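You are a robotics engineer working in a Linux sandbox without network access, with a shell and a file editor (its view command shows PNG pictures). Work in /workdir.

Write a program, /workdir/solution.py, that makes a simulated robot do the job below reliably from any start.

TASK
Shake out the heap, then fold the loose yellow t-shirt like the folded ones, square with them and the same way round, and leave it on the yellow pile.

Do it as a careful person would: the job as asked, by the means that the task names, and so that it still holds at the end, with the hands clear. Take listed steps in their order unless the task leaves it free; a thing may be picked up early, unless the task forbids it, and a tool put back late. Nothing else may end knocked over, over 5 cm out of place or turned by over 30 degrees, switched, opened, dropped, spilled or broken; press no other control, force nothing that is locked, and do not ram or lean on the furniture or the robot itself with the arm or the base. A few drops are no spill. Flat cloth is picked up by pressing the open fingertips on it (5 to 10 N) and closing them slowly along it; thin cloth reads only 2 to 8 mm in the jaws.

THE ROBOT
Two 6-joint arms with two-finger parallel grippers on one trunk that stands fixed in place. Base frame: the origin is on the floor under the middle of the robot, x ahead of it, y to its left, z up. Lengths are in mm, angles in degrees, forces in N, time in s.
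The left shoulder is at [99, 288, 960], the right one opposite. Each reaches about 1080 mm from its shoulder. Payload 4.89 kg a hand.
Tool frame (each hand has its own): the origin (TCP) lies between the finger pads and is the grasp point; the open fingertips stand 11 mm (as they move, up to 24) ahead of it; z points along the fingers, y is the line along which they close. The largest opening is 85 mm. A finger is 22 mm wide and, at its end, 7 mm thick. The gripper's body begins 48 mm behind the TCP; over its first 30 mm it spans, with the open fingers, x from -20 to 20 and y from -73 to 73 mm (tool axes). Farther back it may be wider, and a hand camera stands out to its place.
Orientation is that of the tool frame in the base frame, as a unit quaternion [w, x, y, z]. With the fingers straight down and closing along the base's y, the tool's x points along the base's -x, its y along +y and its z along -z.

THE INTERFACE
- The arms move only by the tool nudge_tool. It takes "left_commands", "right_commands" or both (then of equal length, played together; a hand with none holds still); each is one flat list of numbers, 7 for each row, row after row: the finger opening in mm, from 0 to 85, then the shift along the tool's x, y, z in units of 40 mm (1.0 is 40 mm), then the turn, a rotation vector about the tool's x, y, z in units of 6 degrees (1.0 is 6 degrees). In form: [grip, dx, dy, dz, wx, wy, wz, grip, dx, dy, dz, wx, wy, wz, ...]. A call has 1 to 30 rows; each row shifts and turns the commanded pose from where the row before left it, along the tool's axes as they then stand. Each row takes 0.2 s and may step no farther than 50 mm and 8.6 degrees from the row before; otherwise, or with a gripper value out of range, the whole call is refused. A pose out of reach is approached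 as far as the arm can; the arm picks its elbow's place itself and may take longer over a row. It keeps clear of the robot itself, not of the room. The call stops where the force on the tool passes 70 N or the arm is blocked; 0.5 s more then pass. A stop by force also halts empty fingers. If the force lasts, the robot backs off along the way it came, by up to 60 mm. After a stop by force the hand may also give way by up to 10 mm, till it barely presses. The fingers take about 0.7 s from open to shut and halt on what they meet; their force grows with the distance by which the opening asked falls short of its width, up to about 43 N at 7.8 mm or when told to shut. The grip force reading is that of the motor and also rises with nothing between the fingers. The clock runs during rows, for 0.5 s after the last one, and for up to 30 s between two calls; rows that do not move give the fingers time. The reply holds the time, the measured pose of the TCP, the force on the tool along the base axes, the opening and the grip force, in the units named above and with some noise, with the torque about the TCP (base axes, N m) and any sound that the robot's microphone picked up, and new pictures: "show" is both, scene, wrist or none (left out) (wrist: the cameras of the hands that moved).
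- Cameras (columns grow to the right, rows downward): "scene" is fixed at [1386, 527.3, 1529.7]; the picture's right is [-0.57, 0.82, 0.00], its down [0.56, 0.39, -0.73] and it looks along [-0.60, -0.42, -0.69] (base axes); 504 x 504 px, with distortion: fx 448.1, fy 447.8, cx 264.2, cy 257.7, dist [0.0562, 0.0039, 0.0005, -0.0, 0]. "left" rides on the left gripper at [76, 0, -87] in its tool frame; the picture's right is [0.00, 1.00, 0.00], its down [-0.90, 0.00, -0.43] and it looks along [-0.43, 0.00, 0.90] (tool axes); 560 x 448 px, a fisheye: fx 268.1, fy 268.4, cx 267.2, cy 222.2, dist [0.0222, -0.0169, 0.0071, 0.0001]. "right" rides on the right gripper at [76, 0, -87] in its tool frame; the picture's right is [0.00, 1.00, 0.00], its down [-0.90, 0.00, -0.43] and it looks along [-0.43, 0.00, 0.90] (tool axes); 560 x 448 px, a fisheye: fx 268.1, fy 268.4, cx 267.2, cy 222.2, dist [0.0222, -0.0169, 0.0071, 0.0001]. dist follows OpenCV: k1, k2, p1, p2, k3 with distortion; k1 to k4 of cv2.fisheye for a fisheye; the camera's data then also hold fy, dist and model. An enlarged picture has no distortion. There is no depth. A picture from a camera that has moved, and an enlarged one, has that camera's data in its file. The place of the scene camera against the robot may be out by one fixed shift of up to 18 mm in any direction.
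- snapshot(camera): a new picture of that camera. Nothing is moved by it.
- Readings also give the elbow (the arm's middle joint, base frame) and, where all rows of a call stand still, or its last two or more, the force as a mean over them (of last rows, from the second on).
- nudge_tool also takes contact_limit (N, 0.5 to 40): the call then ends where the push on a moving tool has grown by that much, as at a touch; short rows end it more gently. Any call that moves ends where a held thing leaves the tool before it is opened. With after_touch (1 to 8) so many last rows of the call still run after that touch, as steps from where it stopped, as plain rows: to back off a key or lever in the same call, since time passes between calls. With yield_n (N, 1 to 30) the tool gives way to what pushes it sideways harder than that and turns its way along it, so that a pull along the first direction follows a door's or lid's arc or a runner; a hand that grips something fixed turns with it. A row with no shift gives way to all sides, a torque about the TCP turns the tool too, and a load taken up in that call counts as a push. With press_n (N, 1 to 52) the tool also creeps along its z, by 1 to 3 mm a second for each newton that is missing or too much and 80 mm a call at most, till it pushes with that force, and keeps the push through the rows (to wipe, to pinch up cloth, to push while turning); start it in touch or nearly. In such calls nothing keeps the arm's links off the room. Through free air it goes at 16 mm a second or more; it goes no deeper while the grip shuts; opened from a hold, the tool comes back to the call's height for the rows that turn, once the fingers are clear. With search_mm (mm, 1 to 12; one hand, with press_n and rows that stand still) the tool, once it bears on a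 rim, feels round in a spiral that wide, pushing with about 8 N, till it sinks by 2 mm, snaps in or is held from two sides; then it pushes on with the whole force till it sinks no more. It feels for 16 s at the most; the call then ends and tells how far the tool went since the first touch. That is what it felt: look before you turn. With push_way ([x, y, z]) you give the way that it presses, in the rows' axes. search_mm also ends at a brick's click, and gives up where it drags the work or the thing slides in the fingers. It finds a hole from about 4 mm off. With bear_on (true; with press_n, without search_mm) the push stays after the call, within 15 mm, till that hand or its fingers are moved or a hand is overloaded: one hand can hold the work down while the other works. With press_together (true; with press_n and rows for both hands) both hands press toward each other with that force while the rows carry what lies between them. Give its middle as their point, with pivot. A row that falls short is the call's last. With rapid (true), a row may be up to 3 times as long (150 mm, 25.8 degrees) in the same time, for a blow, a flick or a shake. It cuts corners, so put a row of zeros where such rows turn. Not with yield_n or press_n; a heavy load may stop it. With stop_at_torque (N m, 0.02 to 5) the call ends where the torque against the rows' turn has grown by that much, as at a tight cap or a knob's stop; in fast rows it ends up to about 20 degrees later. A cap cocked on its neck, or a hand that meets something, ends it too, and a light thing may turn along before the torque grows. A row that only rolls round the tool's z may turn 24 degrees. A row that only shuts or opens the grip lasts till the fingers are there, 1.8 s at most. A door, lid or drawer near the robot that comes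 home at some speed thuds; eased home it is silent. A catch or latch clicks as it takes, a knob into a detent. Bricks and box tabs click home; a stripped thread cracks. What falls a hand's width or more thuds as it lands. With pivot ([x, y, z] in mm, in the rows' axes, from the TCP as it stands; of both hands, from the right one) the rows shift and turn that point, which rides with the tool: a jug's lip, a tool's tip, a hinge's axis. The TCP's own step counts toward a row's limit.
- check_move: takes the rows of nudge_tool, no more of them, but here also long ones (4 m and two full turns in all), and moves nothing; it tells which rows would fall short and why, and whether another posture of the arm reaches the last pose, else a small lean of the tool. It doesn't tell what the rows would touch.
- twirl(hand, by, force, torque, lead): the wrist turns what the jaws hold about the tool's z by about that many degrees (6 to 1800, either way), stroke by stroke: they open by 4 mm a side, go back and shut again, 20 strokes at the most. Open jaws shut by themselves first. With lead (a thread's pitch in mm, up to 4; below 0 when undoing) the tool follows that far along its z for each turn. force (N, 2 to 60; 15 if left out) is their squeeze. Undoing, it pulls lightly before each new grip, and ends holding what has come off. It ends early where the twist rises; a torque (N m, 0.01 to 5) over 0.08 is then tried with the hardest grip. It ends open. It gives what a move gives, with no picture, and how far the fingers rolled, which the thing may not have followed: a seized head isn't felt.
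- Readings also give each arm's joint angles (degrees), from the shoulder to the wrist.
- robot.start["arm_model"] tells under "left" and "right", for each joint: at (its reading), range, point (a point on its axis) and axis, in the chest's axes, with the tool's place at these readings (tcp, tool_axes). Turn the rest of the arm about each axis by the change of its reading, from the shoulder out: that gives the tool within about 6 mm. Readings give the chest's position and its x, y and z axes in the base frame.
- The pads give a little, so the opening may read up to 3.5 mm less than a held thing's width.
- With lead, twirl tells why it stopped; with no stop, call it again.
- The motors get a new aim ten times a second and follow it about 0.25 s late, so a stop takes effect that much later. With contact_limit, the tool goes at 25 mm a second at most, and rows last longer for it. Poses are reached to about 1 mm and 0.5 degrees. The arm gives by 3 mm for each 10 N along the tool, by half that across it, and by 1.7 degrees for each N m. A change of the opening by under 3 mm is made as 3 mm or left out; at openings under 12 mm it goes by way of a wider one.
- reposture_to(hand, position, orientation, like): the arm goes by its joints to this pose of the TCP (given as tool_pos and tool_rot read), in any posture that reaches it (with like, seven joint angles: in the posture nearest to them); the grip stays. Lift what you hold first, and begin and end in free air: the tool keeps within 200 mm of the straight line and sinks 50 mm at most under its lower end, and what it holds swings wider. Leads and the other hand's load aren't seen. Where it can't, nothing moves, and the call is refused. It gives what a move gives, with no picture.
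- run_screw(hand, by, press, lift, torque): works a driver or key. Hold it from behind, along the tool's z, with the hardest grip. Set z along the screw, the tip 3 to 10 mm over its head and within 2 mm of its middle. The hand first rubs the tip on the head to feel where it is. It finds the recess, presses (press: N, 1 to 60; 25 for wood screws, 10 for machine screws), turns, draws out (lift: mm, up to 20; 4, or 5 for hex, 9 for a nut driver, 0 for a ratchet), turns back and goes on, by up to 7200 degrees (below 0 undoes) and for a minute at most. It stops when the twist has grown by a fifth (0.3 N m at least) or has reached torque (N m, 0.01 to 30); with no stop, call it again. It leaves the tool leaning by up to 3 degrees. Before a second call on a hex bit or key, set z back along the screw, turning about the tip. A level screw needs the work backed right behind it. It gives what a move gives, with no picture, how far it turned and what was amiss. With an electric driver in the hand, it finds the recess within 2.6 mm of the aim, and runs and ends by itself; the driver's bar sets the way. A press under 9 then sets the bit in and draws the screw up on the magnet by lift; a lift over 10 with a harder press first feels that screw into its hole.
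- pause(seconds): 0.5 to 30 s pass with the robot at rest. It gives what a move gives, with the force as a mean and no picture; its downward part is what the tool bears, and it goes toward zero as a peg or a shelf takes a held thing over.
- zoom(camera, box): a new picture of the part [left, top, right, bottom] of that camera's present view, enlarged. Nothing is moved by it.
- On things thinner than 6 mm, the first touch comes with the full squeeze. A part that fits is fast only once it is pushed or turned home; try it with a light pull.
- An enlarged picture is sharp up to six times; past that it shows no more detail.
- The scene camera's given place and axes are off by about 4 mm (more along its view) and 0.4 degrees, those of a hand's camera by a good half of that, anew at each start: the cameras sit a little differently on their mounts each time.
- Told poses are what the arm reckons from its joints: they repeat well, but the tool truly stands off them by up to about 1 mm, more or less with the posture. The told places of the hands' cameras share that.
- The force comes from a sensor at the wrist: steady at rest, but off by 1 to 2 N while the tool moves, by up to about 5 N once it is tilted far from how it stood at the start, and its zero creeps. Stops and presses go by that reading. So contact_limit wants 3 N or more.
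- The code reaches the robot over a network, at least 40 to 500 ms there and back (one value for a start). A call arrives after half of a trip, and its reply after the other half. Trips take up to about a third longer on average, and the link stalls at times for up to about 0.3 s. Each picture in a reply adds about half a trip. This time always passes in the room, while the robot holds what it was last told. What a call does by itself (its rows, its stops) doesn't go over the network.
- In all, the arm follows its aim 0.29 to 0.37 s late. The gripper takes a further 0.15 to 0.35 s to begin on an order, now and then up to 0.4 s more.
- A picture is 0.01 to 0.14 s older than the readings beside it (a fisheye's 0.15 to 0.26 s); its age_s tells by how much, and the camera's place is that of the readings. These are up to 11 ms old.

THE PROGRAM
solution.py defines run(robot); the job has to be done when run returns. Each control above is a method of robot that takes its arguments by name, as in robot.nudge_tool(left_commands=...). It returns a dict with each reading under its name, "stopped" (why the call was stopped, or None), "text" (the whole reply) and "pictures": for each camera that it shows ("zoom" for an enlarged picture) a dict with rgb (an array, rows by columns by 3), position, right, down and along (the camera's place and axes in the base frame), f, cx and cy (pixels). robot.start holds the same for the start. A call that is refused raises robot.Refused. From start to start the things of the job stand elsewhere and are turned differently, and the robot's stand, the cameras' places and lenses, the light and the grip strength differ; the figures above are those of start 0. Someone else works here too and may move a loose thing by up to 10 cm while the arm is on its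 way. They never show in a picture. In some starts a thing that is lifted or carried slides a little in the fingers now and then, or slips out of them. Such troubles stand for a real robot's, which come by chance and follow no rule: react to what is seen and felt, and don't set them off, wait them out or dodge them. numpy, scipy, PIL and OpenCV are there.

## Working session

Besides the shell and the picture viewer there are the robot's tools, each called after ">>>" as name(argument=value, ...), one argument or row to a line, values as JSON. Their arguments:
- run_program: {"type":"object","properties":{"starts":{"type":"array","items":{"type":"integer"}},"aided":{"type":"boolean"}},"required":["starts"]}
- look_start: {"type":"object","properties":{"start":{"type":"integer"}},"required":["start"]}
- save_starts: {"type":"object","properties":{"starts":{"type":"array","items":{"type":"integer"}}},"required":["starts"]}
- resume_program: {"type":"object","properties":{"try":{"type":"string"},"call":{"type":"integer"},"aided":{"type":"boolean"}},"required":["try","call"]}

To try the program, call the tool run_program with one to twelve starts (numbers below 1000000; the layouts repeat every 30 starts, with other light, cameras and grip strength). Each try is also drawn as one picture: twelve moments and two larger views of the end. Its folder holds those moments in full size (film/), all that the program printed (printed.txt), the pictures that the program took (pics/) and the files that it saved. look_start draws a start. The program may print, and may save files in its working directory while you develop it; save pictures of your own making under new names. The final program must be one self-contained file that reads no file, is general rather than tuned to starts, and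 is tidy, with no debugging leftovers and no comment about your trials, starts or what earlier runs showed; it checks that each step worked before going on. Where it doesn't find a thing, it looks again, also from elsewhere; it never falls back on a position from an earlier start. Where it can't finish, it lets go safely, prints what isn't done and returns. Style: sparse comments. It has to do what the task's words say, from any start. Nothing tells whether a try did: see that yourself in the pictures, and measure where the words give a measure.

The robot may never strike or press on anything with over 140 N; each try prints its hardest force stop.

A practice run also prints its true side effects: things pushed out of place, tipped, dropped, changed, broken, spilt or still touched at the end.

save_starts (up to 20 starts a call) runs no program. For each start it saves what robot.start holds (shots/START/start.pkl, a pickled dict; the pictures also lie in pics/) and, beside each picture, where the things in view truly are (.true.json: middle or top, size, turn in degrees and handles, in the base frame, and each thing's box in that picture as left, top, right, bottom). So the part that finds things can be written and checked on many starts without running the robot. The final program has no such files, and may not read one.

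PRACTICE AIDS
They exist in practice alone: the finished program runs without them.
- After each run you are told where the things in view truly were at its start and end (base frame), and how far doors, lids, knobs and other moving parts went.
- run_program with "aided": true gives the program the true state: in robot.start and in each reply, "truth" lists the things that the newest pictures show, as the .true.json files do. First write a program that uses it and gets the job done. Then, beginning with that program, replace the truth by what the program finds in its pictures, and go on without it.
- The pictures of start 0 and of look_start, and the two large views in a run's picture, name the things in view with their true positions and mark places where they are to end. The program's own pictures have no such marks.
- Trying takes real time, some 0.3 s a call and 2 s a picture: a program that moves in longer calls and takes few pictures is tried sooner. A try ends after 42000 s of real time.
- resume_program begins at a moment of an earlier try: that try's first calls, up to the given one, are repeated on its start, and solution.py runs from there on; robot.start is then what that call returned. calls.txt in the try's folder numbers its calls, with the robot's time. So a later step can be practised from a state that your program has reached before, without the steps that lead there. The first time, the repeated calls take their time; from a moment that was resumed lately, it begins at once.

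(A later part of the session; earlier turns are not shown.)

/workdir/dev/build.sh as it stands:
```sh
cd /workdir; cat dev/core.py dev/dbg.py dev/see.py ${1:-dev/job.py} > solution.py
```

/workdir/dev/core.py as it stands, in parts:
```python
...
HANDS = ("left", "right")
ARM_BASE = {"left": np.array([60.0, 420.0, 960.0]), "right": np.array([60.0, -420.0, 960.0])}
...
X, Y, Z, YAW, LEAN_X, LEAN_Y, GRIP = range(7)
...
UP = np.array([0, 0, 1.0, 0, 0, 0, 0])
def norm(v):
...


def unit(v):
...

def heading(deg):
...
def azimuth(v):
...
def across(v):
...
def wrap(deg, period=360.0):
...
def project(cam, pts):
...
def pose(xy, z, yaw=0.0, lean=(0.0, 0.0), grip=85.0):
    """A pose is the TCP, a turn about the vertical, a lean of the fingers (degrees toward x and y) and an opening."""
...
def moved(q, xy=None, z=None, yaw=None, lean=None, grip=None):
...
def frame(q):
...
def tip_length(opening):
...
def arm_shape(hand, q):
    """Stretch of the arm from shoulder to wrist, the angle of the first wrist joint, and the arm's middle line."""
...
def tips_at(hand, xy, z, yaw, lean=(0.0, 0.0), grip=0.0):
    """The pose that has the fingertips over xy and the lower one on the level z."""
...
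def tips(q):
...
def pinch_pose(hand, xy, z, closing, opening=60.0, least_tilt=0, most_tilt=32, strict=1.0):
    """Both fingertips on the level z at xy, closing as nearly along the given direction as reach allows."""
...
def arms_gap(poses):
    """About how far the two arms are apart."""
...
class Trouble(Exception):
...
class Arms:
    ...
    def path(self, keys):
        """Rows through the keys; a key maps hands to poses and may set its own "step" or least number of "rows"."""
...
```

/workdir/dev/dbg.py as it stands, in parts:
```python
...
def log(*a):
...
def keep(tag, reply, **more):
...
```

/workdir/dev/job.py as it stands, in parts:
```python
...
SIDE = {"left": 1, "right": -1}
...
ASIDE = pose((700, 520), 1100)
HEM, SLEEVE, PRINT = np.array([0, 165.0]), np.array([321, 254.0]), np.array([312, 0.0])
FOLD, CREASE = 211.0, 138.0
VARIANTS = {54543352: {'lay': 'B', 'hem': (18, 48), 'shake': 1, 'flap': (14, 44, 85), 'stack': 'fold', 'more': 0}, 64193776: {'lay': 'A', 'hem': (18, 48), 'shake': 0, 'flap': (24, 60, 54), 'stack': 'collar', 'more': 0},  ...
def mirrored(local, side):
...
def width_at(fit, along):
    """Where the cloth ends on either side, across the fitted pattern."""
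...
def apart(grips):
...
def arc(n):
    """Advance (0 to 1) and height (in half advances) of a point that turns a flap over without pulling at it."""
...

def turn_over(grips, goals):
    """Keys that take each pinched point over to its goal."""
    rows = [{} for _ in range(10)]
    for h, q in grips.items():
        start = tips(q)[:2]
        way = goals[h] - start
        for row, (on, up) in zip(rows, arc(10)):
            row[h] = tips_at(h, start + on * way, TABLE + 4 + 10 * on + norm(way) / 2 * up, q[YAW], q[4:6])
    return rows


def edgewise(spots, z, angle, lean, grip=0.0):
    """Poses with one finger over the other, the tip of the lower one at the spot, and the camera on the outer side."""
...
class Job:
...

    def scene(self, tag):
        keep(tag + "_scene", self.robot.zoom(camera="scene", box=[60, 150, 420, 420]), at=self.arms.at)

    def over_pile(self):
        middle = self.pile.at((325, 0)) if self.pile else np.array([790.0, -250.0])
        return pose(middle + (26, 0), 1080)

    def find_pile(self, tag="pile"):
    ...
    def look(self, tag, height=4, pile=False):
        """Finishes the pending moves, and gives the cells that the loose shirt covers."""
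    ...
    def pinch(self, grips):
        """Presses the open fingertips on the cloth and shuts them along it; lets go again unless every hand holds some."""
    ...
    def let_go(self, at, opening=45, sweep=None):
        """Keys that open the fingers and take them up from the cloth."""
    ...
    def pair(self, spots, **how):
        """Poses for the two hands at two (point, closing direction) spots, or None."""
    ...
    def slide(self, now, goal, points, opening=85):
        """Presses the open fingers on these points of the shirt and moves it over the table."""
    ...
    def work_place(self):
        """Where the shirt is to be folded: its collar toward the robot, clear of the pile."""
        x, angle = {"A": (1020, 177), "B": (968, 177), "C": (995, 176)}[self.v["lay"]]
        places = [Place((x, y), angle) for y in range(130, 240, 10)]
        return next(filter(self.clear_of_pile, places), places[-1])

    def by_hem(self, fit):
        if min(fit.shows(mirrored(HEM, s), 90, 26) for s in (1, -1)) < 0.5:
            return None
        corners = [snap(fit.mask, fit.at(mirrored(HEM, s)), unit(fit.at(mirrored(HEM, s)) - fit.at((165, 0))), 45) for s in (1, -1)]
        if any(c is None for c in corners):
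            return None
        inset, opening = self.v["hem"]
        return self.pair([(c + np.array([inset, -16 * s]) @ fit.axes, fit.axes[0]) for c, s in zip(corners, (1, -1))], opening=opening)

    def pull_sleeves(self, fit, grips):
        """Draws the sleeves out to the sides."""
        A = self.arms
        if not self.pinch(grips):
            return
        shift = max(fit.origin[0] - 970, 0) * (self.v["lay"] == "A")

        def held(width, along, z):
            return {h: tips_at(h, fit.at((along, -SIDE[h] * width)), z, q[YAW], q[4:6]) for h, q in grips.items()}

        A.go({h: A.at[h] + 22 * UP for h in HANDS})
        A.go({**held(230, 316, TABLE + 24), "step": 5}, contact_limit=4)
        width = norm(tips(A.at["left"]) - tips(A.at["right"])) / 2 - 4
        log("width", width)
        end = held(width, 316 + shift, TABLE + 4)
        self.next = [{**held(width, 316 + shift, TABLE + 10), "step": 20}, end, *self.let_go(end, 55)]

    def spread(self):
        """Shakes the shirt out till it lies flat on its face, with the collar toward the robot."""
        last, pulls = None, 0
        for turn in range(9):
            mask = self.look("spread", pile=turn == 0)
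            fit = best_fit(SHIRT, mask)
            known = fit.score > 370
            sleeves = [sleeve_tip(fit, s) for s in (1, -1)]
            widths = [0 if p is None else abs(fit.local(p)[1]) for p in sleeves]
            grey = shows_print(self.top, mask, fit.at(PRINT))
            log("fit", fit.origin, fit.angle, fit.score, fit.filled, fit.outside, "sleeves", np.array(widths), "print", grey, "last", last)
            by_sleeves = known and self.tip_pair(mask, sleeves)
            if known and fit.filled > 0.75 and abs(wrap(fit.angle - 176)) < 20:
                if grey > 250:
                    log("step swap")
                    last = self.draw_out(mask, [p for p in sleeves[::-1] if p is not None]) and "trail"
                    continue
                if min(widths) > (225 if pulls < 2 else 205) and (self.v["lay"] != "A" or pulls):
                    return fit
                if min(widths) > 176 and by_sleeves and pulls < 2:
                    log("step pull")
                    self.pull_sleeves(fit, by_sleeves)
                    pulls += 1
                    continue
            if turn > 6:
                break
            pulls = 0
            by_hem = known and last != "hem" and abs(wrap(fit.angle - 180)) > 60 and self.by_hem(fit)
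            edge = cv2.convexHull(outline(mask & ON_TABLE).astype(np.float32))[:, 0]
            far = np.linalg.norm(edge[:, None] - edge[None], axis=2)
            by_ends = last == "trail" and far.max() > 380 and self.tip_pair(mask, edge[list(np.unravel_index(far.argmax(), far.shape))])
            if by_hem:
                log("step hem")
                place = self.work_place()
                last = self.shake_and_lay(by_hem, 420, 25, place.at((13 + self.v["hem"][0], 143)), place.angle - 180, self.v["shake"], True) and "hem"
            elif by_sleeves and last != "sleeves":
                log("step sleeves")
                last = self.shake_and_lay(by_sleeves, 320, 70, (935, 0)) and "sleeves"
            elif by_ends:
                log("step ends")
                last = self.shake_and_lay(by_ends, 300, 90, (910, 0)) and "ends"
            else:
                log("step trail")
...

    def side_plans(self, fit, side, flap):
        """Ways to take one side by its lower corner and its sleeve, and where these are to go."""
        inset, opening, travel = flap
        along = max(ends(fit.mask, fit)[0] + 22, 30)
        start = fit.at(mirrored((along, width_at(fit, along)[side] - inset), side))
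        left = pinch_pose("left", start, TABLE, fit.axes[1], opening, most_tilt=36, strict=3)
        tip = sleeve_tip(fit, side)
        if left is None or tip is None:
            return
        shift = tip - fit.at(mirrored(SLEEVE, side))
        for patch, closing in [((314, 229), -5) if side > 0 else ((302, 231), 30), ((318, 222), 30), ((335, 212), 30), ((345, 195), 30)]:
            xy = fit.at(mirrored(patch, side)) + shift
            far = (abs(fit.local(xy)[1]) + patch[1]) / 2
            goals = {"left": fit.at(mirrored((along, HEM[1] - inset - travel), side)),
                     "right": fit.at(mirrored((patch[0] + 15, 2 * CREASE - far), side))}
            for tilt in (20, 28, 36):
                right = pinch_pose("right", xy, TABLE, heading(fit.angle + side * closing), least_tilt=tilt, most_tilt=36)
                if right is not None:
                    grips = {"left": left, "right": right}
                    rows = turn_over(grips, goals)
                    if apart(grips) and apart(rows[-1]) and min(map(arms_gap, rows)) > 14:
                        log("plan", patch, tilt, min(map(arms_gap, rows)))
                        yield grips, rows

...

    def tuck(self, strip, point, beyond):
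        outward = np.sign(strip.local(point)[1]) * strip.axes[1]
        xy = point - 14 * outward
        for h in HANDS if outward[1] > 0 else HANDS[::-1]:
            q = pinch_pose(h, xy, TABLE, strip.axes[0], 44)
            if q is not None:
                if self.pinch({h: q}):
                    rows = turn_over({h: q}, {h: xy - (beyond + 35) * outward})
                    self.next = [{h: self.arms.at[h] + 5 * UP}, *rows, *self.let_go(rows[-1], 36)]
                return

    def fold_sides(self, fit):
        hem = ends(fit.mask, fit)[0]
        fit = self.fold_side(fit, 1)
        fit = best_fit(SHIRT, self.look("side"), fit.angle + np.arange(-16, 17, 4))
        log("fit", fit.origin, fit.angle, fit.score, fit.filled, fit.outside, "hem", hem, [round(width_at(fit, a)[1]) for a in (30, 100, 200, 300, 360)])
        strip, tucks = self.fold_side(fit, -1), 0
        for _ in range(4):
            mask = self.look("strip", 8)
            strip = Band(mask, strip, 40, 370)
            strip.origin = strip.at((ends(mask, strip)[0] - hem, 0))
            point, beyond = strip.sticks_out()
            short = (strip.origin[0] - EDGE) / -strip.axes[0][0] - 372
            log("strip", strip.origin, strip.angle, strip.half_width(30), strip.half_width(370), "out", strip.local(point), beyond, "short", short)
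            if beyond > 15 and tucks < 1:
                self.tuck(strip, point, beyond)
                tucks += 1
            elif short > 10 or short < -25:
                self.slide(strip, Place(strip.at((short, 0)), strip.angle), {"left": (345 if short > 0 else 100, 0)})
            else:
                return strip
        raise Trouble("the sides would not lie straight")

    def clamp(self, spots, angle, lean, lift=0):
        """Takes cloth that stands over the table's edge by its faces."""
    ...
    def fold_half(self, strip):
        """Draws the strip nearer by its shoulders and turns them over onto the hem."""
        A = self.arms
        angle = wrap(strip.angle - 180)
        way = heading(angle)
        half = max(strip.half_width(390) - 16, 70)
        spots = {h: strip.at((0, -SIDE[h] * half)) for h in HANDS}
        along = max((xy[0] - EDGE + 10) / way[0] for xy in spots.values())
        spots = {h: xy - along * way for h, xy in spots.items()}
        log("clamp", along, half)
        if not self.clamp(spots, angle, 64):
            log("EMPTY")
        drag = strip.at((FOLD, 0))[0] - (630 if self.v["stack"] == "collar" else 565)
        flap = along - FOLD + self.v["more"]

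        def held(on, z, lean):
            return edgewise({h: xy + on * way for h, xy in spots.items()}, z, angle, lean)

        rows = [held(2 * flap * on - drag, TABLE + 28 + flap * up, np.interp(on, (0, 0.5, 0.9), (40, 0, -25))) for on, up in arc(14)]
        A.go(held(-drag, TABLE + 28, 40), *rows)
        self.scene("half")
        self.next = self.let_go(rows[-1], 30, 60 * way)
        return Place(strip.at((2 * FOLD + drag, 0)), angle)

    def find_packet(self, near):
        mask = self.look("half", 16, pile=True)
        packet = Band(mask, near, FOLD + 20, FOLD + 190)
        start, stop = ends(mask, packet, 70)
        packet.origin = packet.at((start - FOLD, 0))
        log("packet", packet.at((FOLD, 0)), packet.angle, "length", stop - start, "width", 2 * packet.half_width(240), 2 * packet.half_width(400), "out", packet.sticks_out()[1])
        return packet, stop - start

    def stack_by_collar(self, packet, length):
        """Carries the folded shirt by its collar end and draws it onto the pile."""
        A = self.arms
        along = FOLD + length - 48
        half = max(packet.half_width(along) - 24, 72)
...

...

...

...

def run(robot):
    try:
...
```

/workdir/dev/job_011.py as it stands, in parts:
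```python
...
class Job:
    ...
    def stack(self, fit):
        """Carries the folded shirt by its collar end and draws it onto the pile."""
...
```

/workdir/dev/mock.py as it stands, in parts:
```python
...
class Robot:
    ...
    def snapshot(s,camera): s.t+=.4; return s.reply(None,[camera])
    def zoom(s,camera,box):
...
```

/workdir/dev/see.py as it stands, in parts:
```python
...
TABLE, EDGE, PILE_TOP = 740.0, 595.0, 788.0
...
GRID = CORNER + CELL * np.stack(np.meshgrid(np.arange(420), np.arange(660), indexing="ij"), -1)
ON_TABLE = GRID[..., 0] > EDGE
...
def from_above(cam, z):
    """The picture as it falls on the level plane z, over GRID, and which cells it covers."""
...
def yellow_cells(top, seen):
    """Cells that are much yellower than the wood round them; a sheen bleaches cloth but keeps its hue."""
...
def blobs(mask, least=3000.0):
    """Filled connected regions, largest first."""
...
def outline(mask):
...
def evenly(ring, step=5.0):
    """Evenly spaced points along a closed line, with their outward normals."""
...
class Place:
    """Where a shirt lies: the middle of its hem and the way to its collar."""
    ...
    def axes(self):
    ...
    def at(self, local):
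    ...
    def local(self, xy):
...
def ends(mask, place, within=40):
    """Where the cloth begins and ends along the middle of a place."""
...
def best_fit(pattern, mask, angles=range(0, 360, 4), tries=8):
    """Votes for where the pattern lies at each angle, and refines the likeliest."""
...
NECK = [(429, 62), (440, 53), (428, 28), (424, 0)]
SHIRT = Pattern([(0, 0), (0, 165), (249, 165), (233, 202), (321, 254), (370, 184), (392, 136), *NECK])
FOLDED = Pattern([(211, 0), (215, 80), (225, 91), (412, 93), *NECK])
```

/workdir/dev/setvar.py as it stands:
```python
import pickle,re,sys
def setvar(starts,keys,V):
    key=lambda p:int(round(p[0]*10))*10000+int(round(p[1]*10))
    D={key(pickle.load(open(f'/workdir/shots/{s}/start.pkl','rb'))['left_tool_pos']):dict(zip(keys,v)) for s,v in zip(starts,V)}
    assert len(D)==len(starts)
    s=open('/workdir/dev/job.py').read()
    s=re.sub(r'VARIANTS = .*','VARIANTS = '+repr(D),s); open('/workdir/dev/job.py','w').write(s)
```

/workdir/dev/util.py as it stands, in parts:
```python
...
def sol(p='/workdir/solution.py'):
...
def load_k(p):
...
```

View /workdir/view/a.png

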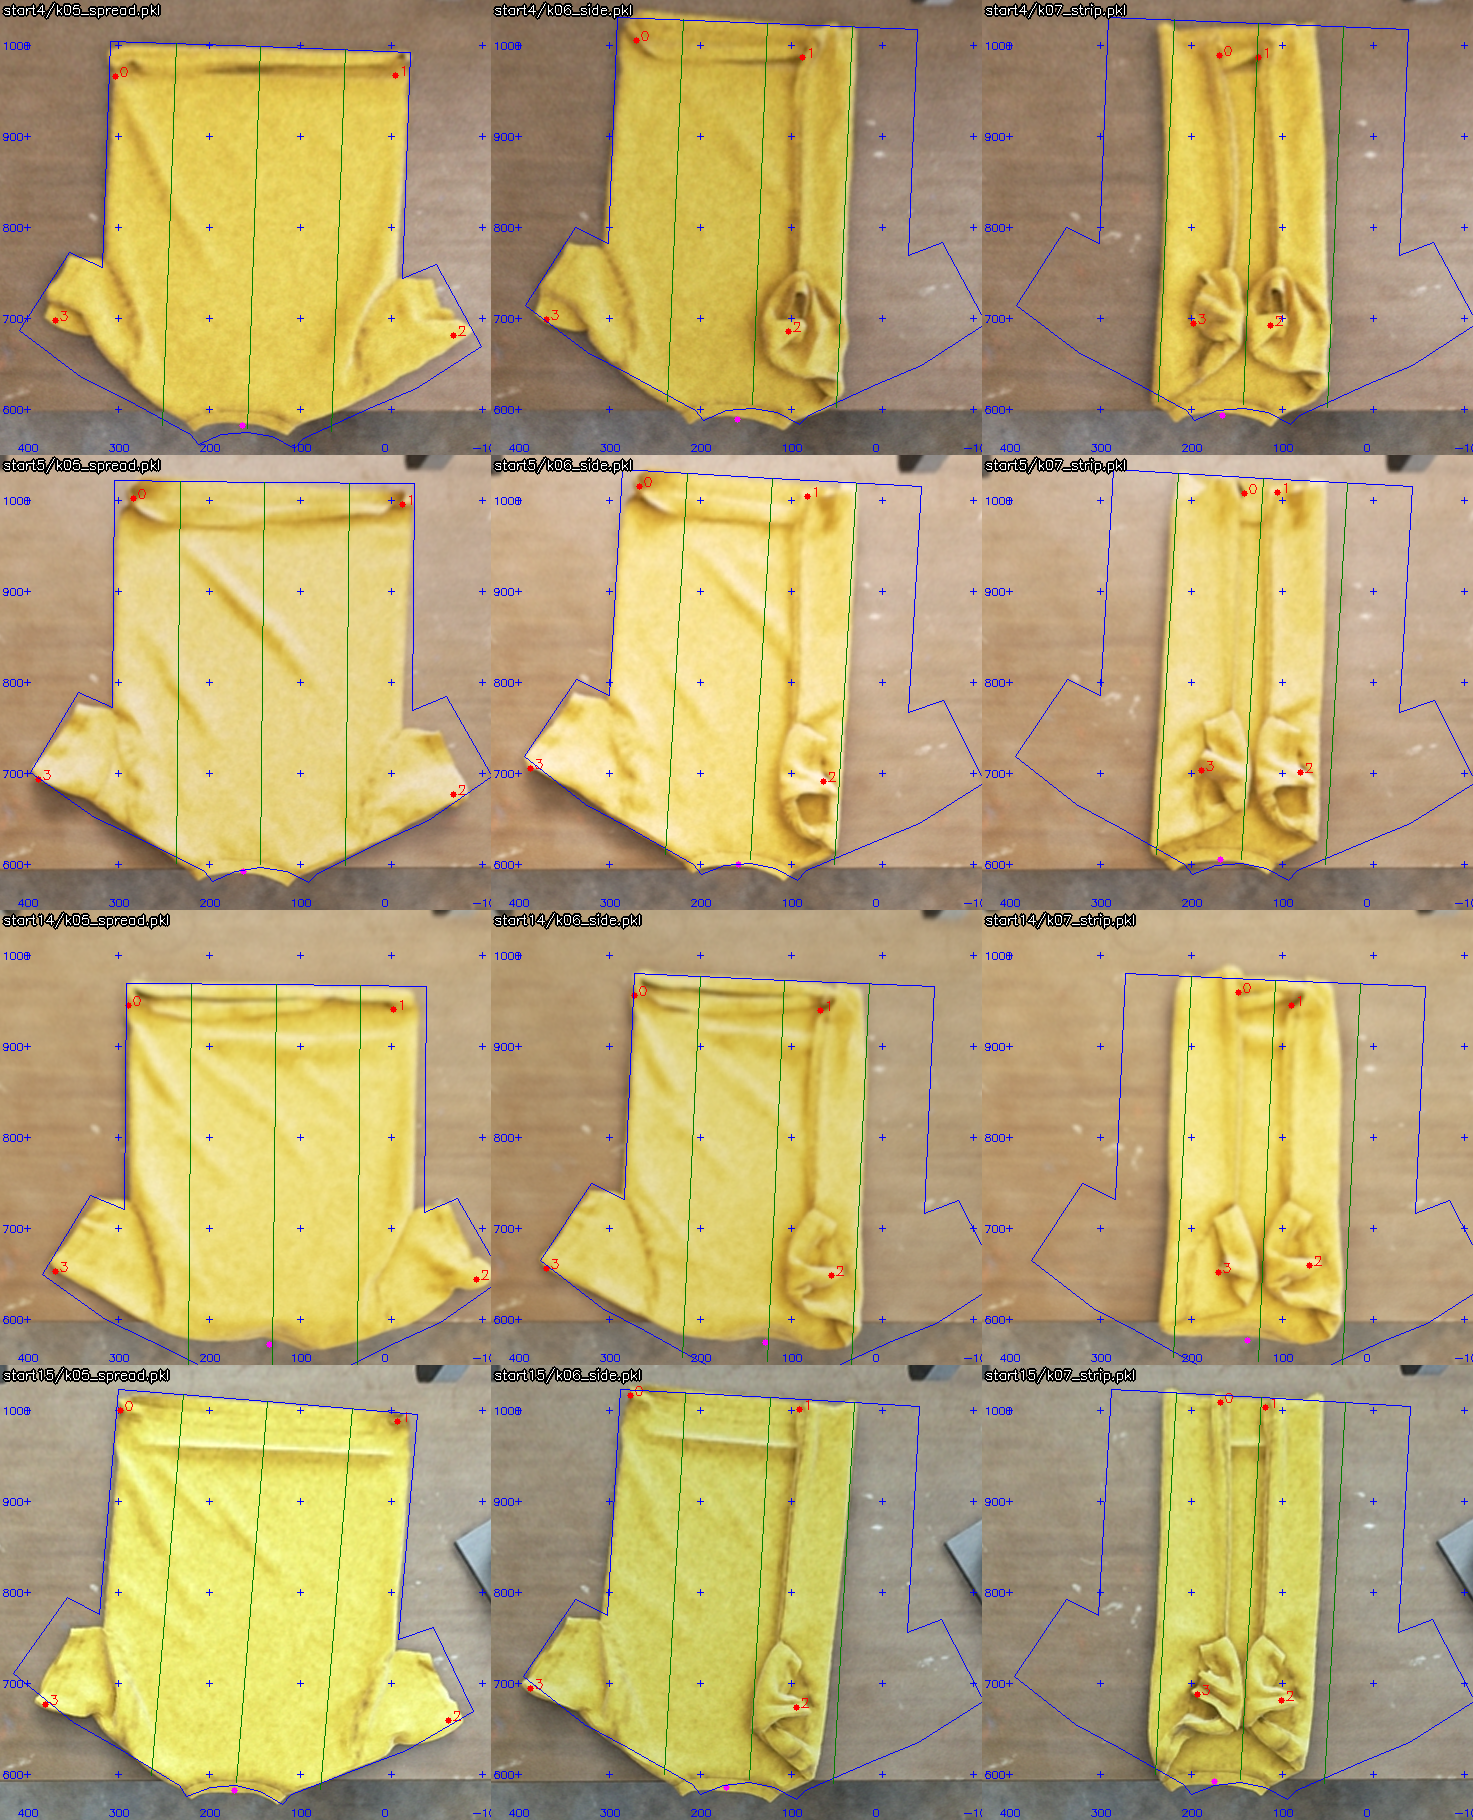

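```bash
cd /workdir; cat >> dev/see.py <<'E'


def find_collar(mask, near):
    """The middle of the neckline, where the outline shows it close to the expected place, or None."""
    pts, normals = evenly(gaussian_filter1d(outline(mask), 1.0, axis=0, mode="wrap"), 2.0)
    tree = cKDTree(np.c_[pts, 12 * normals])
    part = SHIRT.pts[:, 0] > 418
    P, N = near.at(SHIRT.pts[part]), SHIRT.normals[part] @ near.axes
    shifts = np.stack(np.meshgrid(np.arange(-30, 31, 2), np.arange(-36, 37, 2)), -1).reshape(-1, 1, 2)
    dist = tree.query(np.concatenate([P + shifts, np.broadcast_to(12 * N, (len(shifts), *N.shape))], -1))[0]
    match = np.exp(-(dist / 7) ** 2).mean(1)
    log("collar", match.max())
    return near.at((424, 0)) + shifts[match.argmax(), 0] if match.max() > 0.0 else None
E
sh dev/build.sh; cat > dev/t.py <<'E'
import sys; sys.path.insert(0,'/workdir/dev')
from util import *
S=sol()
out=[]
S.log=lambda *a: out.append(a)
fs=[(1,5),(2,5),(3,5),(6,6),(7,6),(8,5),(10,5),(10,7),(16,8),(4,5),(5,5),(14,5),(15,5),(4,6),(5,6),(14,6),(15,6)]
for s,k in fs:
    f=glob.glob(f'runs/015_start{s}/k{k:02d}_*.pkl')[0]
    d=load_k(f)
    top,seen=S.from_above(d['cam'],744)
    m=S.blobs(S.yellow_cells(top,seen)&(S.GRID[...,1]>-130)&(S.GRID[...,0]>525))[0]
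    fit=S.best_fit(S.SHIRT,m,177+np.arange(-16,17,4))
    c=S.find_collar(m,fit); n=d['shirt']['neck']
    W=[S.width_at(fit,a) for a in (30,80,130,180,220)]
    print(f[9:],'fit %d'%fit.score,'hem x %d'%fit.origin[0],'fitneck',(fit.at((424,0))-n[:2]).round(),'collar',(c-n[:2]).round(),'%.2f'%out[-1][1],'z',n[2],'W+',[round(w[1]) for w in W],'W-',[round(w[-1]) for w in W])
E
python dev/t.py
```

```text
start1/k05_spread.pkl fit 727 hem x 958 fitneck [-40.   3.] collar [-10.  -5.] 0.21 z 706.0 W+ [164, 165, 164, 165, 164] W- [166, 161, 161, 161, 161]
start2/k05_spread.pkl fit 766 hem x 1030 fitneck [1. 4.] collar [-3. -0.] 0.83 z 742.0 W+ [164, 164, 164, 164, 166] W- [160, 159, 157, 155, 153]
start3/k05_spread.pkl fit 498 hem x 961 fitneck [-30.   9.] collar [ -0. -11.] 0.42 z 712.0 W+ [162, 161, 163, 163, 164] W- [161, 158, 158, 155, 154]
start6/k06_spread.pkl fit 569 hem x 1044 fitneck [ -1. -20.] collar [ 1. -0.] 0.70 z 742.0 W+ [104, 158, 157, 157, 155] W- [164, 164, 165, 165, 165]
start7/k06_spread.pkl fit 604 hem x 968 fitneck [-31.  10.] collar [ -1. -18.] 0.31 z 701.0 W+ [159, 160, 162, 164, 166] W- [162, 155, 151, 150, 150]
start8/k05_spread.pkl fit 717 hem x 994 fitneck [-12.   2.] collar [6. 2.] 0.77 z 741.0 W+ [163, 163, 163, 162, 164] W- [164, 163, 162, 160, 159]
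start10/k05_spread.pkl fit 736 hem x 1030 fitneck [ 3. 12.] collar [1. 2.] 0.56 z 742.0 W+ [160, 161, 163, 166, 167] W- [160, 155, 156, 155, 153]
start10/k07_spread.pkl fit 628 hem x 1015 fitneck [-4. 11.] collar [-4. -3.] 0.57 z 742.0 W+ [159, 161, 163, 162, 163] W- [161, 161, 160, 159, 155]
start16/k08_spread.pkl fit 496 hem x 990 fitneck [-10. -18.] collar [ 4. -2.] 0.67 z 728.0 W+ [147, 148, 146, 144, 140] W- [174, 163, 167, 166, 166]
start4/k05_spread.pkl fit 758 hem x 999 fitneck [-7. -5.] collar [7. 3.] 0.88 z 739.0 W+ [165, 167, 164, 161, 160] W- [165, 162, 162, 164, 163]
start5/k05_spread.pkl fit 755 hem x 1020 fitneck [  4. -19.] collar [2. 1.] 0.78 z 742.0 W+ [164, 162, 159, 157, 154] W- [158, 164, 163, 163, 165]
start14/k05_spread.pkl fit 629 hem x 968 fitneck [-28.  10.] collar [  2. -18.] 0.41 z 708.0 W+ [164, 163, 163, 164, 165] W- [156, 153, 152, 149, 148]
start15/k05_spread.pkl fit 689 hem x 1008 fitneck [4. 9.] collar [-0. -3.] 0.72 z 738.0 W+ [160, 162, 163, 165, 166] W- [166, 162, 160, 158, 157]
start4/k06_side.pkl fit 395 hem x 1025 fitneck [ 13. -16.] collar [7. 0.] 0.84 z 742.0 W+ [100, 100, 100, 98, 97] W- [163, 163, 165, 169, 171]
start5/k06_side.pkl fit 623 hem x 1024 fitneck [  2. -12.] collar [ 2. -0.] 0.89 z 742.0 W+ [96, 96, 97, 96, 96] W- [159, 165, 166, 165, 166]
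start14/k06_side.pkl fit 590 hem x 973 fitneck [-25.  -2.] collar [  5. -18.] 0.54 z 713.0 W+ [89, 94, 96, 96, 96] W- [167, 163, 164, 165, 167]
start15/k06_side.pkl fit 393 hem x 1012 fitneck [ 6. -4.] collar [ 0. -2.] 0.74 z 742.0 W+ [90, 91, 93, 94, 95] W- [166, 164, 165, 164, 164]
```

```bash
cd /workdir; cp dev/job.py dev/job_015.py; python - <<'E'
import re
s=open('dev/see.py').read()
s=s.replace('''    log("collar", match.max())
    return near.at((424, 0)) + shifts[match.argmax(), 0] if match.max() > 0.0 else None''','''    found = near.at((424, 0)) + shifts[match.argmax(), 0]
    log("collar", found, match.max())
    return found if match.max() > (0.5 if found[0] > EDGE - 14 else 0.62) else None''')
s=s.replace("(0, 165), (249, 165), (233, 202)","(0, 163), (249, 160), (233, 202)")
open('dev/see.py','w').write(s)

s=open('dev/job.py').read()
a=s.index("    def pull_sleeves"); b=s.index("    def spread")
s=s[:a]+s[b:]
s=s.replace('''        x, angle = {"A": (1020, 177), "B": (968, 177), "C": (995, 176)}[self.v["lay"]]
        places = [Place((x, y), angle) for y in range(130, 240, 10)]''','''        places = [Place((988, y), 177) for y in range(130, 240, 10)]''')
s=s.replace('''        inset, opening = self.v["hem"]
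        return self.pair([(c + np.array([inset, -16 * s]) @ fit.axes, fit.axes[0]) for c, s in zip(corners, (1, -1))], opening=opening)''',
'''        return self.pair([(c + np.array([14, -16 * s]) @ fit.axes, fit.axes[0]) for c, s in zip(corners, (1, -1))], opening=42)''')
s=s.replace('''place.at((13 + self.v["hem"][0], 143)), place.angle - 180, self.v["shake"], True)''','''place.at((27, 143)), place.angle - 180, False, True)''')
s=s.replace("last, pulls = None, 0","last = None")
a=s.index('''                if min(widths) > (225'''); b=s.index('''            by_hem = known and''')
s=s[:a]+'''                body = [w for along in (60, 120, 180) for w in width_at(fit, along).values()]
                log("body", np.array(body))
                if min(body) > 140 and max(body) < 178:
                    return fit
            if turn > 6:
                break
'''+s[b:]
a=s.index("    def side_plans"); b=s.index("    def tuck")
s=s[:a]+'''    def side_plans(self, shirt, side, flap):
        """Ways to take one side by its lower corner and its sleeve, and where these are to go."""
        inset, opening, travel = flap
        along = ends(shirt.mask, shirt)[0] + 28
        edge = width_at(shirt, along)[side]
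        left = pinch_pose("left", shirt.at(mirrored((along, edge - inset), side)), TABLE, shirt.axes[1], opening, most_tilt=36, strict=3)
        if left is None:
            return
        pts = mirrored(shirt.local(GRID[shirt.mask & ON_TABLE]), side)
        pts = pts[(pts[:, 0] > 245) & (pts[:, 0] < 365)]
        for inward, closing in ((24, -5 if side > 0 else 30), (30, 30), (42, 30)):
            width = pts[:, 1].max() - inward
            patch = np.array([np.median(pts[np.abs(pts[:, 1] - width) < 6, 0]), width])
            goal = np.array([(patch[0] + 345) / 2, max(self.v["goal"][side > 0], 200 - width)])
            goals = {"left": shirt.at(mirrored((along, edge - inset - travel), side)), "right": shirt.at(mirrored(goal, side))}
            for tilt in (20, 28, 36):
                right = pinch_pose("right", shirt.at(mirrored(patch, side)), TABLE, heading(shirt.angle + side * closing), self.v["sleeve"], tilt, 36)
                if right is not None:
                    grips = {"left": left, "right": right}
                    rows = turn_over(grips, goals, {"right": 80})
                    if apart(grips) and apart(rows[-1]) and min(map(arms_gap, rows)) > 14:
                        log("plan", patch, goal, tilt, min(map(arms_gap, rows)))
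                        yield grips, rows

    def locate(self, mask, near, open_sides):
        """The line from the middle of the hem to the middle of the collar."""
        fit = best_fit(SHIRT, mask, near.angle + np.arange(-16, 17, 4))
        widths = width_at(fit, 50)
        hem = fit.at((0, np.mean([s * (widths[s] - HEM[1]) for s in open_sides])))
        collar = find_collar(mask, fit)
        if collar is None:
            collar = fit.at((424, 0))
        shirt = Place(collar - 424 * unit(collar - hem), azimuth(collar - hem))
        shirt.mask = mask
        log("shirt", shirt.origin, shirt.angle, "fit", fit.origin, fit.angle, fit.score, "hem", ends(mask, shirt)[0], [[round(w) for w in width_at(shirt, a).values()] for a in (30, 100, 200, 300, 380)])
        return shirt

    def fold_side(self, mask, near, side):
        flap = (12, 42, 88)
        for _ in range(3):
            shirt = self.locate(mask, near, {side, -1})
            grips, rows = next(self.side_plans(shirt, side, flap), (None, None))
            if grips is None:
                goal = Place((shirt.origin[0] - 40, shirt.origin[1] if side > 0 else 140), 179)
                self.slide(shirt, goal, {"left": (300, -100), "right": (300, 100)} if side > 0 else {"left": (50, 50), "right": (320, 50)}, 50)
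            elif self.pinch(grips):
                end = rows[-1]
                self.next = [{h: self.arms.at[h] + 5 * UP for h in HANDS}, *rows]
                if self.v["iron"]:
                    q = end["right"]
                    for z, grip in ((8, 0), (8, 22), (8, 44), (8, 66), (8, 66)):
                        end = dict(left=moved(end["left"], grip=min(grip, 42)), right=tips_at("right", tips(q)[:2], TABLE + z, q[YAW], q[4:6], grip))
                        self.next.append(end)
                    self.next.append({h: q + 70 * UP for h, q in end.items()})
                else:
                    self.next += self.let_go(end, 42)
                return shirt
            else:
                flap = (24, 60, 54)
            mask = self.look("again")
        raise Trouble("a side would not turn over")

'''+s[b:]
a=s.index("    def fold_sides"); b=s.index("        for _ in range(4):\n            mask = self.look(\"strip\"")
s=s[:a]+'''    def fold_sides(self, fit):
        shirt = self.fold_side(fit.mask, fit, 1)
        strip, tucks = self.fold_side(self.look("side"), shirt, -1), 0
        hem = ends(strip.mask, strip)[0]
'''+s[b:]
s=s.replace("        for _ in range(4):\n            mask = self.look(\"strip\"","        for _ in range(5):\n            mask = self.look(\"strip\"")
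s=s.replace('''            elif short > 10 or short < -25:
                self.slide(strip, Place(strip.at((short, 0)), strip.angle), {"left": (345 if short > 0 else 100, 0)})''','''            elif short > 8 or short < -20:
                self.slide(strip, Place(strip.at((short / 0.78, 0)), strip.angle), {"left": (372 - 30 - 0.3 * short if short > 0 else 100, 0)})''')
s=s.replace('''def turn_over(grips, goals):''','''def turn_over(grips, goals, rise={}):''').replace("norm(way) / 2 * up, q[YAW]","max(norm(way) / 2, rise.get(h, 0)) * up, q[YAW]")
a=s.index('''        drag = strip.at((FOLD, 0))[0]'''); b=s.index("    def find_packet")
s=s[:a]+'''        drag = strip.at((FOLD, 0))[0] - self.v["fold"]
        flap = along - FOLD

        def held(on, z, lean):
            return edgewise({h: xy + on * way for h, xy in spots.items()}, z, angle, lean)

        rows = [held(2 * flap * on - drag, TABLE + 28 + flap * up, np.interp(on, (0, 0.5, 0.9), (40, 0, -35))) for on, up in arc(14)]
        A.go(held(-20, TABLE + 60, 50), held(flap - drag - 115, TABLE + 148, 25), *rows[4:])
        self.scene("half")
        self.next = self.let_go(rows[-1], 30, 60 * way)
        return Place(strip.at((2 * FOLD + drag, 0)), angle)

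'''+s[b:]
a=s.index("    def stack_by_collar"); b=s.index("def run(robot)")
s=s[:a]+'''    def stack(self, packet, length):
        """Carries the folded shirt by the corners of its fold and draws it onto the pile."""
        A = self.arms
        half, angle = self.v["half"], wrap(self.pile.angle)
        deep = min((EDGE - 11 - packet.at((FOLD, s * half))[0]) / packet.axes[0][0] for s in (1, -1))
        deep = min(deep, 34)
        log("deep", deep)

        def held(place, on, z, lean, grip=0.0):
            return edgewise({h: place.at((FOLD + deep + on, SIDE[h] * half)) for h in HANDS}, z, wrap(place.angle), lean, grip)

        if not self.clamp({h: packet.at((FOLD + deep, SIDE[h] * half)) for h in HANDS}, packet.angle, 64, 10):
            log("EMPTY")
        goal = Place(self.pile.at(((229 - length) / 2, 0)), angle)
        far = max(on for on in range(100, 230, 5) if norm(goal.at((FOLD + deep + on, half)) - ARM_BASE["left"][:2]) < 1068 or on == 100)
        lean = self.v["lean"]
        A.go(held(packet, 25, TABLE + 100, 60), held(packet, 110, TABLE + 210, 60), held(packet, 130, PILE_TOP + 235, 60), held(goal, far, PILE_TOP + 225, 64))
        self.scene("carry")
        log("far", far)
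        A.go(held(goal, far, PILE_TOP + 195, 64), held(goal, 60, PILE_TOP + 80, 64), held(goal, 20, PILE_TOP + 30, 60), held(goal, 0, PILE_TOP + 16, lean))
        self.scene("laid")
        self.next = [{**held(goal, 0, PILE_TOP + 13, lean, 32), "rows": 4}, held(goal, -45, PILE_TOP + 13, lean, 32), held(goal, -50, PILE_TOP + 110, lean, 32)]

    def run(self):
        log("variant", self.v)
        packet, length = self.find_packet(self.fold_half(self.fold_sides(self.spread())))
        for _ in range(2):
            short = max(packet.at((FOLD, s * 70))[0] for s in (1, -1)) - (EDGE - 36)
            if short < 8:
                break
            self.slide(packet, Place(packet.at((-short / 0.8, 0)), packet.angle), {"left": (FOLD + 55 + 0.25 * short, 0)})
            packet, length = self.find_packet(packet)
        self.stack(packet, length)
        self.arms.go(*self.next, {"left": pose((700, 200), 1050), "right": self.over_pile()})
        self.find_pile("end")
        keep("end_scene", self.robot.snapshot(camera="scene"))
        self.scene_of("end", self.pile.at((325, 0)))


'''+s[b:]
s=s.replace('''    def scene(self, tag):
        keep(tag + "_scene", self.robot.zoom(camera="scene", box=[60, 150, 420, 420]), at=self.arms.at)
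''','''    def scene(self, tag):
        self.scene_of(tag, np.mean([self.arms.at[h][:2] for h in HANDS], 0) + (60, 0), 75)

    def scene_of(self, tag, xy, r=55):
        c = np.clip(project(self.robot.start["pictures"]["scene"], [*xy, 830]), r, 504 - r)
        keep(tag + "_scene", self.robot.zoom(camera="scene", box=[int(v) for v in (*(c - r), *(c + r))]), at=self.arms.at)
''')
s=s.replace('''        keep("end_scene", self.robot.snapshot(camera="scene"))\n''','')
s=s.replace("HEM, SLEEVE, PRINT = np.array([0, 165.0])","HEM, SLEEVE, PRINT = np.array([0, 162.0])").replace("FOLD, CREASE = 211.0, 138.0","FOLD = 211.0")
open('dev/job.py','w').write(s)
E
cat > dev/var12.py <<'E'
import sys; sys.path.insert(0,'/workdir/dev')
from setvar import setvar
starts=[1,2,4,3,5,6,7,8,10,14,15,17]
G=[(45,30),(45,40)]
V=[(G[0],60,0,560,68,60),
   (G[0],42,0,560,68,45),
   (G[0],42,1,560,74,60),
   (G[0],60,1,610,68,45),
   (G[0],42,0,560,74,35),
   (G[1],60,0,560,68,60),
   (G[0],42,1,610,68,60),
   (G[0],60,0,560,74,45),
   (G[1],42,0,560,68,45),
   (G[0],60,1,560,68,35),
   (G[0],42,0,610,74,45),
   (G[1],42,1,560,68,60)]
setvar(starts,["goal","sleeve","iron","fold","half","lean"],V)
E
python dev/var12.py; sh dev/build.sh; cat > dev/t.py <<'E'
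import sys; sys.path.insert(0,'/workdir/dev')
from util import *
S=sol(); S.log=lambda *a:None; S.log_call=lambda *a:None
piles=json.load(open('dev/piles.json'))
class FA(S.Arms):
    def __init__(s): s.at={'left':S.LOOK,'right':S.pose((820,-250),1080)}; s.rows=[]
    def go(s,*keys,**o):
        r=s.path(keys); s.rows.append(r); s.at=dict(r[-1])
    def gap(s,h): return 5
def report(rows):
    g=[S.arms_gap(r) for r in rows]; o='n%d gap %d'%(len(rows),min(g))
    sing=max(abs(S.frame(r[h])[:2,2]@S.across(S.unit((S.arm_shape(h,r[h])[2][3]-S.ARM_BASE[h])[:2]))) for r in rows for h in S.HANDS)
    bend=max(S.arm_shape(h,r[h])[1] for r in rows for h in S.HANDS)
    st=max(S.arm_shape(h,r[h])[0] for r in rows for h in S.HANDS)
    tw=max(S.norm(r['left'][4:6]-r['right'][4:6]) for r in rows)
    sp=[S.norm(S.tips(r['left'])-S.tips(r['right'])) for r in rows]
    return o+' s%.2f b%d st%d tw%d sp%d-%d'%(sing,bend,st,tw,min(sp),max(sp))
for i,(o,a) in enumerate(piles):
    J=S.Job.__new__(S.Job); J.arms=FA(); J.pile=S.Place(o,a); J.v=dict(half=68,lean=45); J.scene=lambda t:None
    y=[150,190,230][i%3]; ang=[-3,-8,2,-3][i%4]
    p=S.Place(np.array([560,y])-211*S.heading(ang),ang)
    J.stack(p,229); J.arms.go(*J.next)
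    print(i,round(a),' | '.join(report(r) for r in J.arms.rows[2:]), J.arms.rows[1][-1]['left'][4:6].round())
E
python dev/t.py
```

```text
0 -17 n17 gap 18 s0.68 b249 st790 tw0 sp134-136 | n10 gap 19 s0.44 b218 st787 tw0 sp135-136 | n8 gap 19 s0.37 b197 st617 tw0 sp135-136 [64. -3.]
1 10 n16 gap 18 s0.75 b251 st758 tw0 sp134-136 | n10 gap 17 s0.74 b233 st755 tw0 sp135-136 | n8 gap 16 s0.61 b212 st642 tw0 sp136-136 [61. -9.]
2 -13 n19 gap 18 s0.65 b253 st800 tw0 sp134-136 | n9 gap 19 s0.40 b229 st798 tw0 sp136-136 | n8 gap 19 s0.34 b209 st666 tw0 sp135-136 [62.  2.]
3 -9 n16 gap 19 s0.68 b249 st784 tw0 sp135-136 | n10 gap 19 s0.40 b224 st782 tw0 sp135-136 | n8 gap 20 s0.33 b204 st615 tw0 sp135-136 [64. -3.]
4 8 n17 gap 19 s0.70 b252 st799 tw0 sp135-136 | n10 gap 15 s0.75 b234 st796 tw0 sp135-136 | n8 gap 14 s0.61 b212 st685 tw0 sp135-136 [64. -3.]
5 -18 n19 gap 18 s0.77 b254 st793 tw0 sp135-136 | n9 gap 20 s0.37 b228 st791 tw0 sp135-136 | n8 gap 19 s0.31 b207 st630 tw0 sp136-136 [61. -9.]
6 16 n18 gap 19 s0.61 b247 st867 tw49 sp134-136 | n19 gap 6 s0.81 b218 st871 tw54 sp128-136 | n8 gap 4 s0.65 b198 st782 tw0 sp136-136 [64.  2.]
7 27 n17 gap 19 s0.70 b252 st837 tw57 sp130-136 | n20 gap -4 s0.87 b213 st842 tw61 sp131-136 | n8 gap -8 s0.69 b189 st791 tw0 sp136-136 [64. -3.]
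8 33 n17 gap 13 s0.85 b254 st797 tw0 sp129-136 | n10 gap -8 s0.89 b209 st793 tw0 sp135-136 | n8 gap -12 s0.70 b188 st766 tw0 sp135-136 [62. -3.]
9 7 n17 gap 19 s0.74 b250 st822 tw39 sp134-136 | n10 gap 18 s0.68 b225 st825 tw39 sp135-136 | n8 gap 18 s0.55 b205 st685 tw0 sp136-136 [63. -9.]
10 -20 n18 gap 17 s0.64 b251 st788 tw0 sp133-136 | n9 gap 19 s0.42 b220 st786 tw0 sp136-136 | n8 gap 19 s0.35 b200 st657 tw0 sp136-136 [64.  2.]
11 -22 n19 gap 18 s0.71 b254 st790 tw0 sp134-136 | n9 gap 19 s0.42 b226 st787 tw0 sp135-136 | n8 gap 19 s0.35 b204 st650 tw0 sp135-136 [62. -3.]
12 17 n17 gap 19 s0.68 b249 st844 tw49 sp133-136 | n19 gap 6 s0.82 b221 st848 tw53 sp132-136 | n8 gap 3 s0.66 b200 st757 tw0 sp135-136 [64. -3.]
13 -3 n18 gap 19 s0.75 b251 st828 tw35 sp135-136 | n14 gap 19 s0.57 b229 st831 tw36 sp134-136 | n8 gap 20 s0.47 b209 st702 tw0 sp135-136 [61. -9.]
14 -2 n19 gap 20 s0.65 b253 st834 tw36 sp135-136 | n18 gap 19 s0.61 b233 st838 tw38 sp134-136 | n8 gap 19 s0.50 b213 st693 tw0 sp135-136 [62.  2.]
15 33 n16 gap 19 s0.84 b249 st799 tw6 sp129-136 | n10 gap -11 s0.89 b207 st800 tw4 sp135-136 | n8 gap -16 s0.70 b186 st788 tw0 sp135-136 [64. -3.]
16 16 n17 gap 19 s0.70 b252 st829 tw47 sp133-136 | n19 gap 10 s0.80 b222 st833 tw49 sp134-136 | n8 gap 8 s0.64 b201 st731 tw0 sp135-136 [64. -3.]
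17 -14 n19 gap 18 s0.77 b254 st801 tw0 sp135-136 | n9 gap 19 s0.38 b227 st798 tw0 sp135-136 | n8 gap 19 s0.32 b207 st678 tw0 sp135-136 [61. -9.]
18 13 n16 gap 19 s0.68 b247 st761 tw0 sp135-136 | n10 gap 15 s0.77 b231 st758 tw0 sp135-136 | n8 gap 15 s0.62 b210 st652 tw0 sp136-136 [64.  2.]
19 -10 n17 gap 19 s0.70 b252 st763 tw0 sp135-136 | n10 gap 19 s0.40 b227 st760 tw0 sp135-136 | n8 gap 19 s0.33 b206 st593 tw0 sp135-136 [64. -3.]
```

```bash
cd /workdir; cat > dev/t2.py <<'E'
import sys; sys.path.insert(0,'/workdir/dev')
from util import *
from scipy.spatial.transform import Rotation
S=sol()
piles=json.load(open('dev/piles.json'))
def pose_of(p,R,grip,like):
    lean=S.unit(R[:2,2])*np.degrees(np.arccos(np.clip(-R[2,2],-1,1)))
    rest=S.frame(S.pose((0,0),0,0,lean)).T@R
    return S.pose(p,p[2],like+S.wrap(-S.azimuth(rest[:2,0])-like),lean,grip)
def edge(h,xy,z,ang,lean,toe,grip=0):
    yaw=ang-90*S.SIDE[h]
    R=S.frame(S.pose(xy,z,yaw,lean*S.heading(ang)))@cv2.Rodrigues(np.radians([0,toe,0.]))[0]
    p=np.array([*xy,z])-S.tip_length(grip)*R[:,2]+S.SIDE[h]*grip/2*R[:,1]
    return pose_of(p,R,grip,yaw)
def ok(P):
    sh={h:S.arm_shape(h,q) for h,q in P.items()}
    sing=max(abs(S.frame(P[h])[:2,2]@S.across(S.unit((sh[h][2][3]-S.ARM_BASE[h])[:2]))) for h in P)
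    return all(160<s[0]<800 and s[1]<264 for s in sh.values()) and sing<0.9 and S.arms_gap(P)>14
print(S.frame(edge('left',(600,200),750,0,64,-30))[:,2],S.frame(edge('right',(600,60),750,0,64,-30))[:,2])
half=64
for tl,tr in ((0,0),(-15,0),(-25,0),(-35,0),(-45,0),(-25,15),(-35,15),(-25,-15),(-35,-15)):
    T=dict(left=tl,right=tr)
    def held(pl,on,z,lean,g=0): return {h:edge(h,pl.at((236+on,S.SIDE[h]*half)),z,pl.angle,lean,T[h],g) for h in S.HANDS}
    cl=[]
    for y in (140,180,220):
      for ang in (-8,2):
        p=S.Place(np.array([560,y])-211*S.heading(ang),ang)
        cl.append(max([l for l in range(30,82,2) if ok(held(p,-50,700,l,85)) and ok(held(p,0,750,l))] or [0]))
    far=[];fin=[]
    for o,a in piles:
        P=S.Place(o,a)
        far.append(max([(on,l) for on in range(60,231,10) for l in (30,45,60,75) if ok(held(P,on,1000,l))] or [(0,0)]))
        f=[l for l in range(20,72,10) if ok(held(P,0,802,l)) and ok(held(P,-45,802,l,32))]
        fin.append(max(f or [0]))
    print(T,'clamp lean',cl,'\n   far',' '.join('%d/%d'%f for f in far),'\n   fin',fin)
E
python dev/t2.py
```

```text
[ 0.77837848 -0.5        -0.37964055] [ 0.77837848  0.5        -0.37964055]
{'left': 0, 'right': 0} clamp lean [0, 0, 0, 0, 0, 0] 
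   far 0/0 0/0 0/0 0/0 0/0 0/0 0/0 0/0 0/0 0/0 0/0 0/0 0/0 0/0 0/0 0/0 0/0 0/0 0/0 0/0 
   fin [0, 0, 0, 0, 0, 0, 0, 0, 0, 0, 0, 0, 0, 0, 0, 0, 0, 0, 0, 0]
{'left': -15, 'right': 0} clamp lean [62, 60, 62, 58, 62, 58] 
   far 230/75 230/75 200/75 230/75 230/75 220/75 140/60 210/60 230/75 230/75 190/75 200/75 200/60 180/75 210/75 230/75 230/60 180/75 230/75 230/75 
   fin [70, 70, 70, 70, 70, 70, 70, 70, 70, 70, 70, 70, 70, 70, 70, 70, 70, 70, 70, 70]
{'left': -25, 'right': 0} clamp lean [64, 60, 66, 58, 68, 60] 
   far 230/75 230/75 210/75 230/75 230/75 220/75 200/60 230/75 230/75 230/75 190/75 190/75 230/75 200/75 230/75 230/75 230/75 180/75 230/75 230/75 
   fin [70, 70, 70, 70, 70, 70, 70, 70, 70, 70, 70, 70, 70, 70, 70, 70, 70, 70, 70, 70]
{'left': -35, 'right': 0} clamp lean [70, 62, 72, 62, 64, 66] 
   far 210/75 230/75 200/75 230/75 230/75 210/75 230/60 230/75 230/75 230/75 170/75 180/75 230/75 200/75 230/75 230/75 230/75 170/75 230/75 230/75 
   fin [70, 70, 70, 70, 70, 70, 70, 70, 70, 70, 70, 70, 70, 70, 70, 70, 70, 70, 70, 70]
{'left': -45, 'right': 0} clamp lean [58, 66, 52, 66, 52, 56] 
   far 200/60 230/75 190/60 230/75 230/75 190/75 230/75 230/75 230/75 230/75 150/75 160/75 230/75 190/75 230/75 230/75 230/75 160/75 230/75 230/75 
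   fin [70, 70, 70, 70, 70, 70, 70, 70, 70, 70, 70, 70, 70, 70, 70, 70, 70, 70, 70, 70]
{'left': -25, 'right': 15} clamp lean [64, 60, 64, 58, 64, 60] 
   far 230/75 230/75 210/75 230/75 230/75 220/75 200/60 230/75 230/75 230/75 190/75 190/75 230/75 200/75 230/75 230/75 230/75 180/75 230/75 230/75 
   fin [70, 70, 70, 70, 70, 70, 70, 70, 70, 70, 70, 70, 70, 70, 70, 70, 70, 70, 70, 70]
{'left': -35, 'right': 15} clamp lean [66, 62, 64, 62, 64, 66] 
   far 210/75 230/75 200/75 230/75 230/75 210/75 230/60 230/75 230/75 230/75 170/75 180/75 230/75 200/75 230/75 230/75 230/75 170/75 230/75 230/75 
   fin [70, 70, 70, 70, 70, 70, 70, 70, 70, 70, 70, 70, 70, 70, 70, 70, 70, 70, 70, 70]
{'left': -25, 'right': -15} clamp lean [64, 60, 66, 58, 68, 60] 
   far 230/75 230/75 210/75 230/75 230/75 220/75 200/60 230/75 230/75 230/75 190/75 190/75 230/75 200/75 230/75 230/75 230/75 180/75 230/75 230/75 
   fin [70, 70, 70, 70, 70, 70, 70, 60, 60, 70, 70, 70, 70, 70, 70, 60, 70, 70, 70, 70]
{'left': -35, 'right': -15} clamp lean [70, 62, 72, 62, 64, 66] 
   far 210/75 230/75 200/75 230/75 230/75 210/75 230/60 230/75 230/75 230/75 170/75 180/75 230/75 200/75 230/75 230/75 230/75 170/75 230/75 230/75 
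   fin [70, 70, 70, 70, 70, 70, 70, 60, 60, 70, 70, 70, 70, 70, 70, 60, 70, 70, 70, 70]
```

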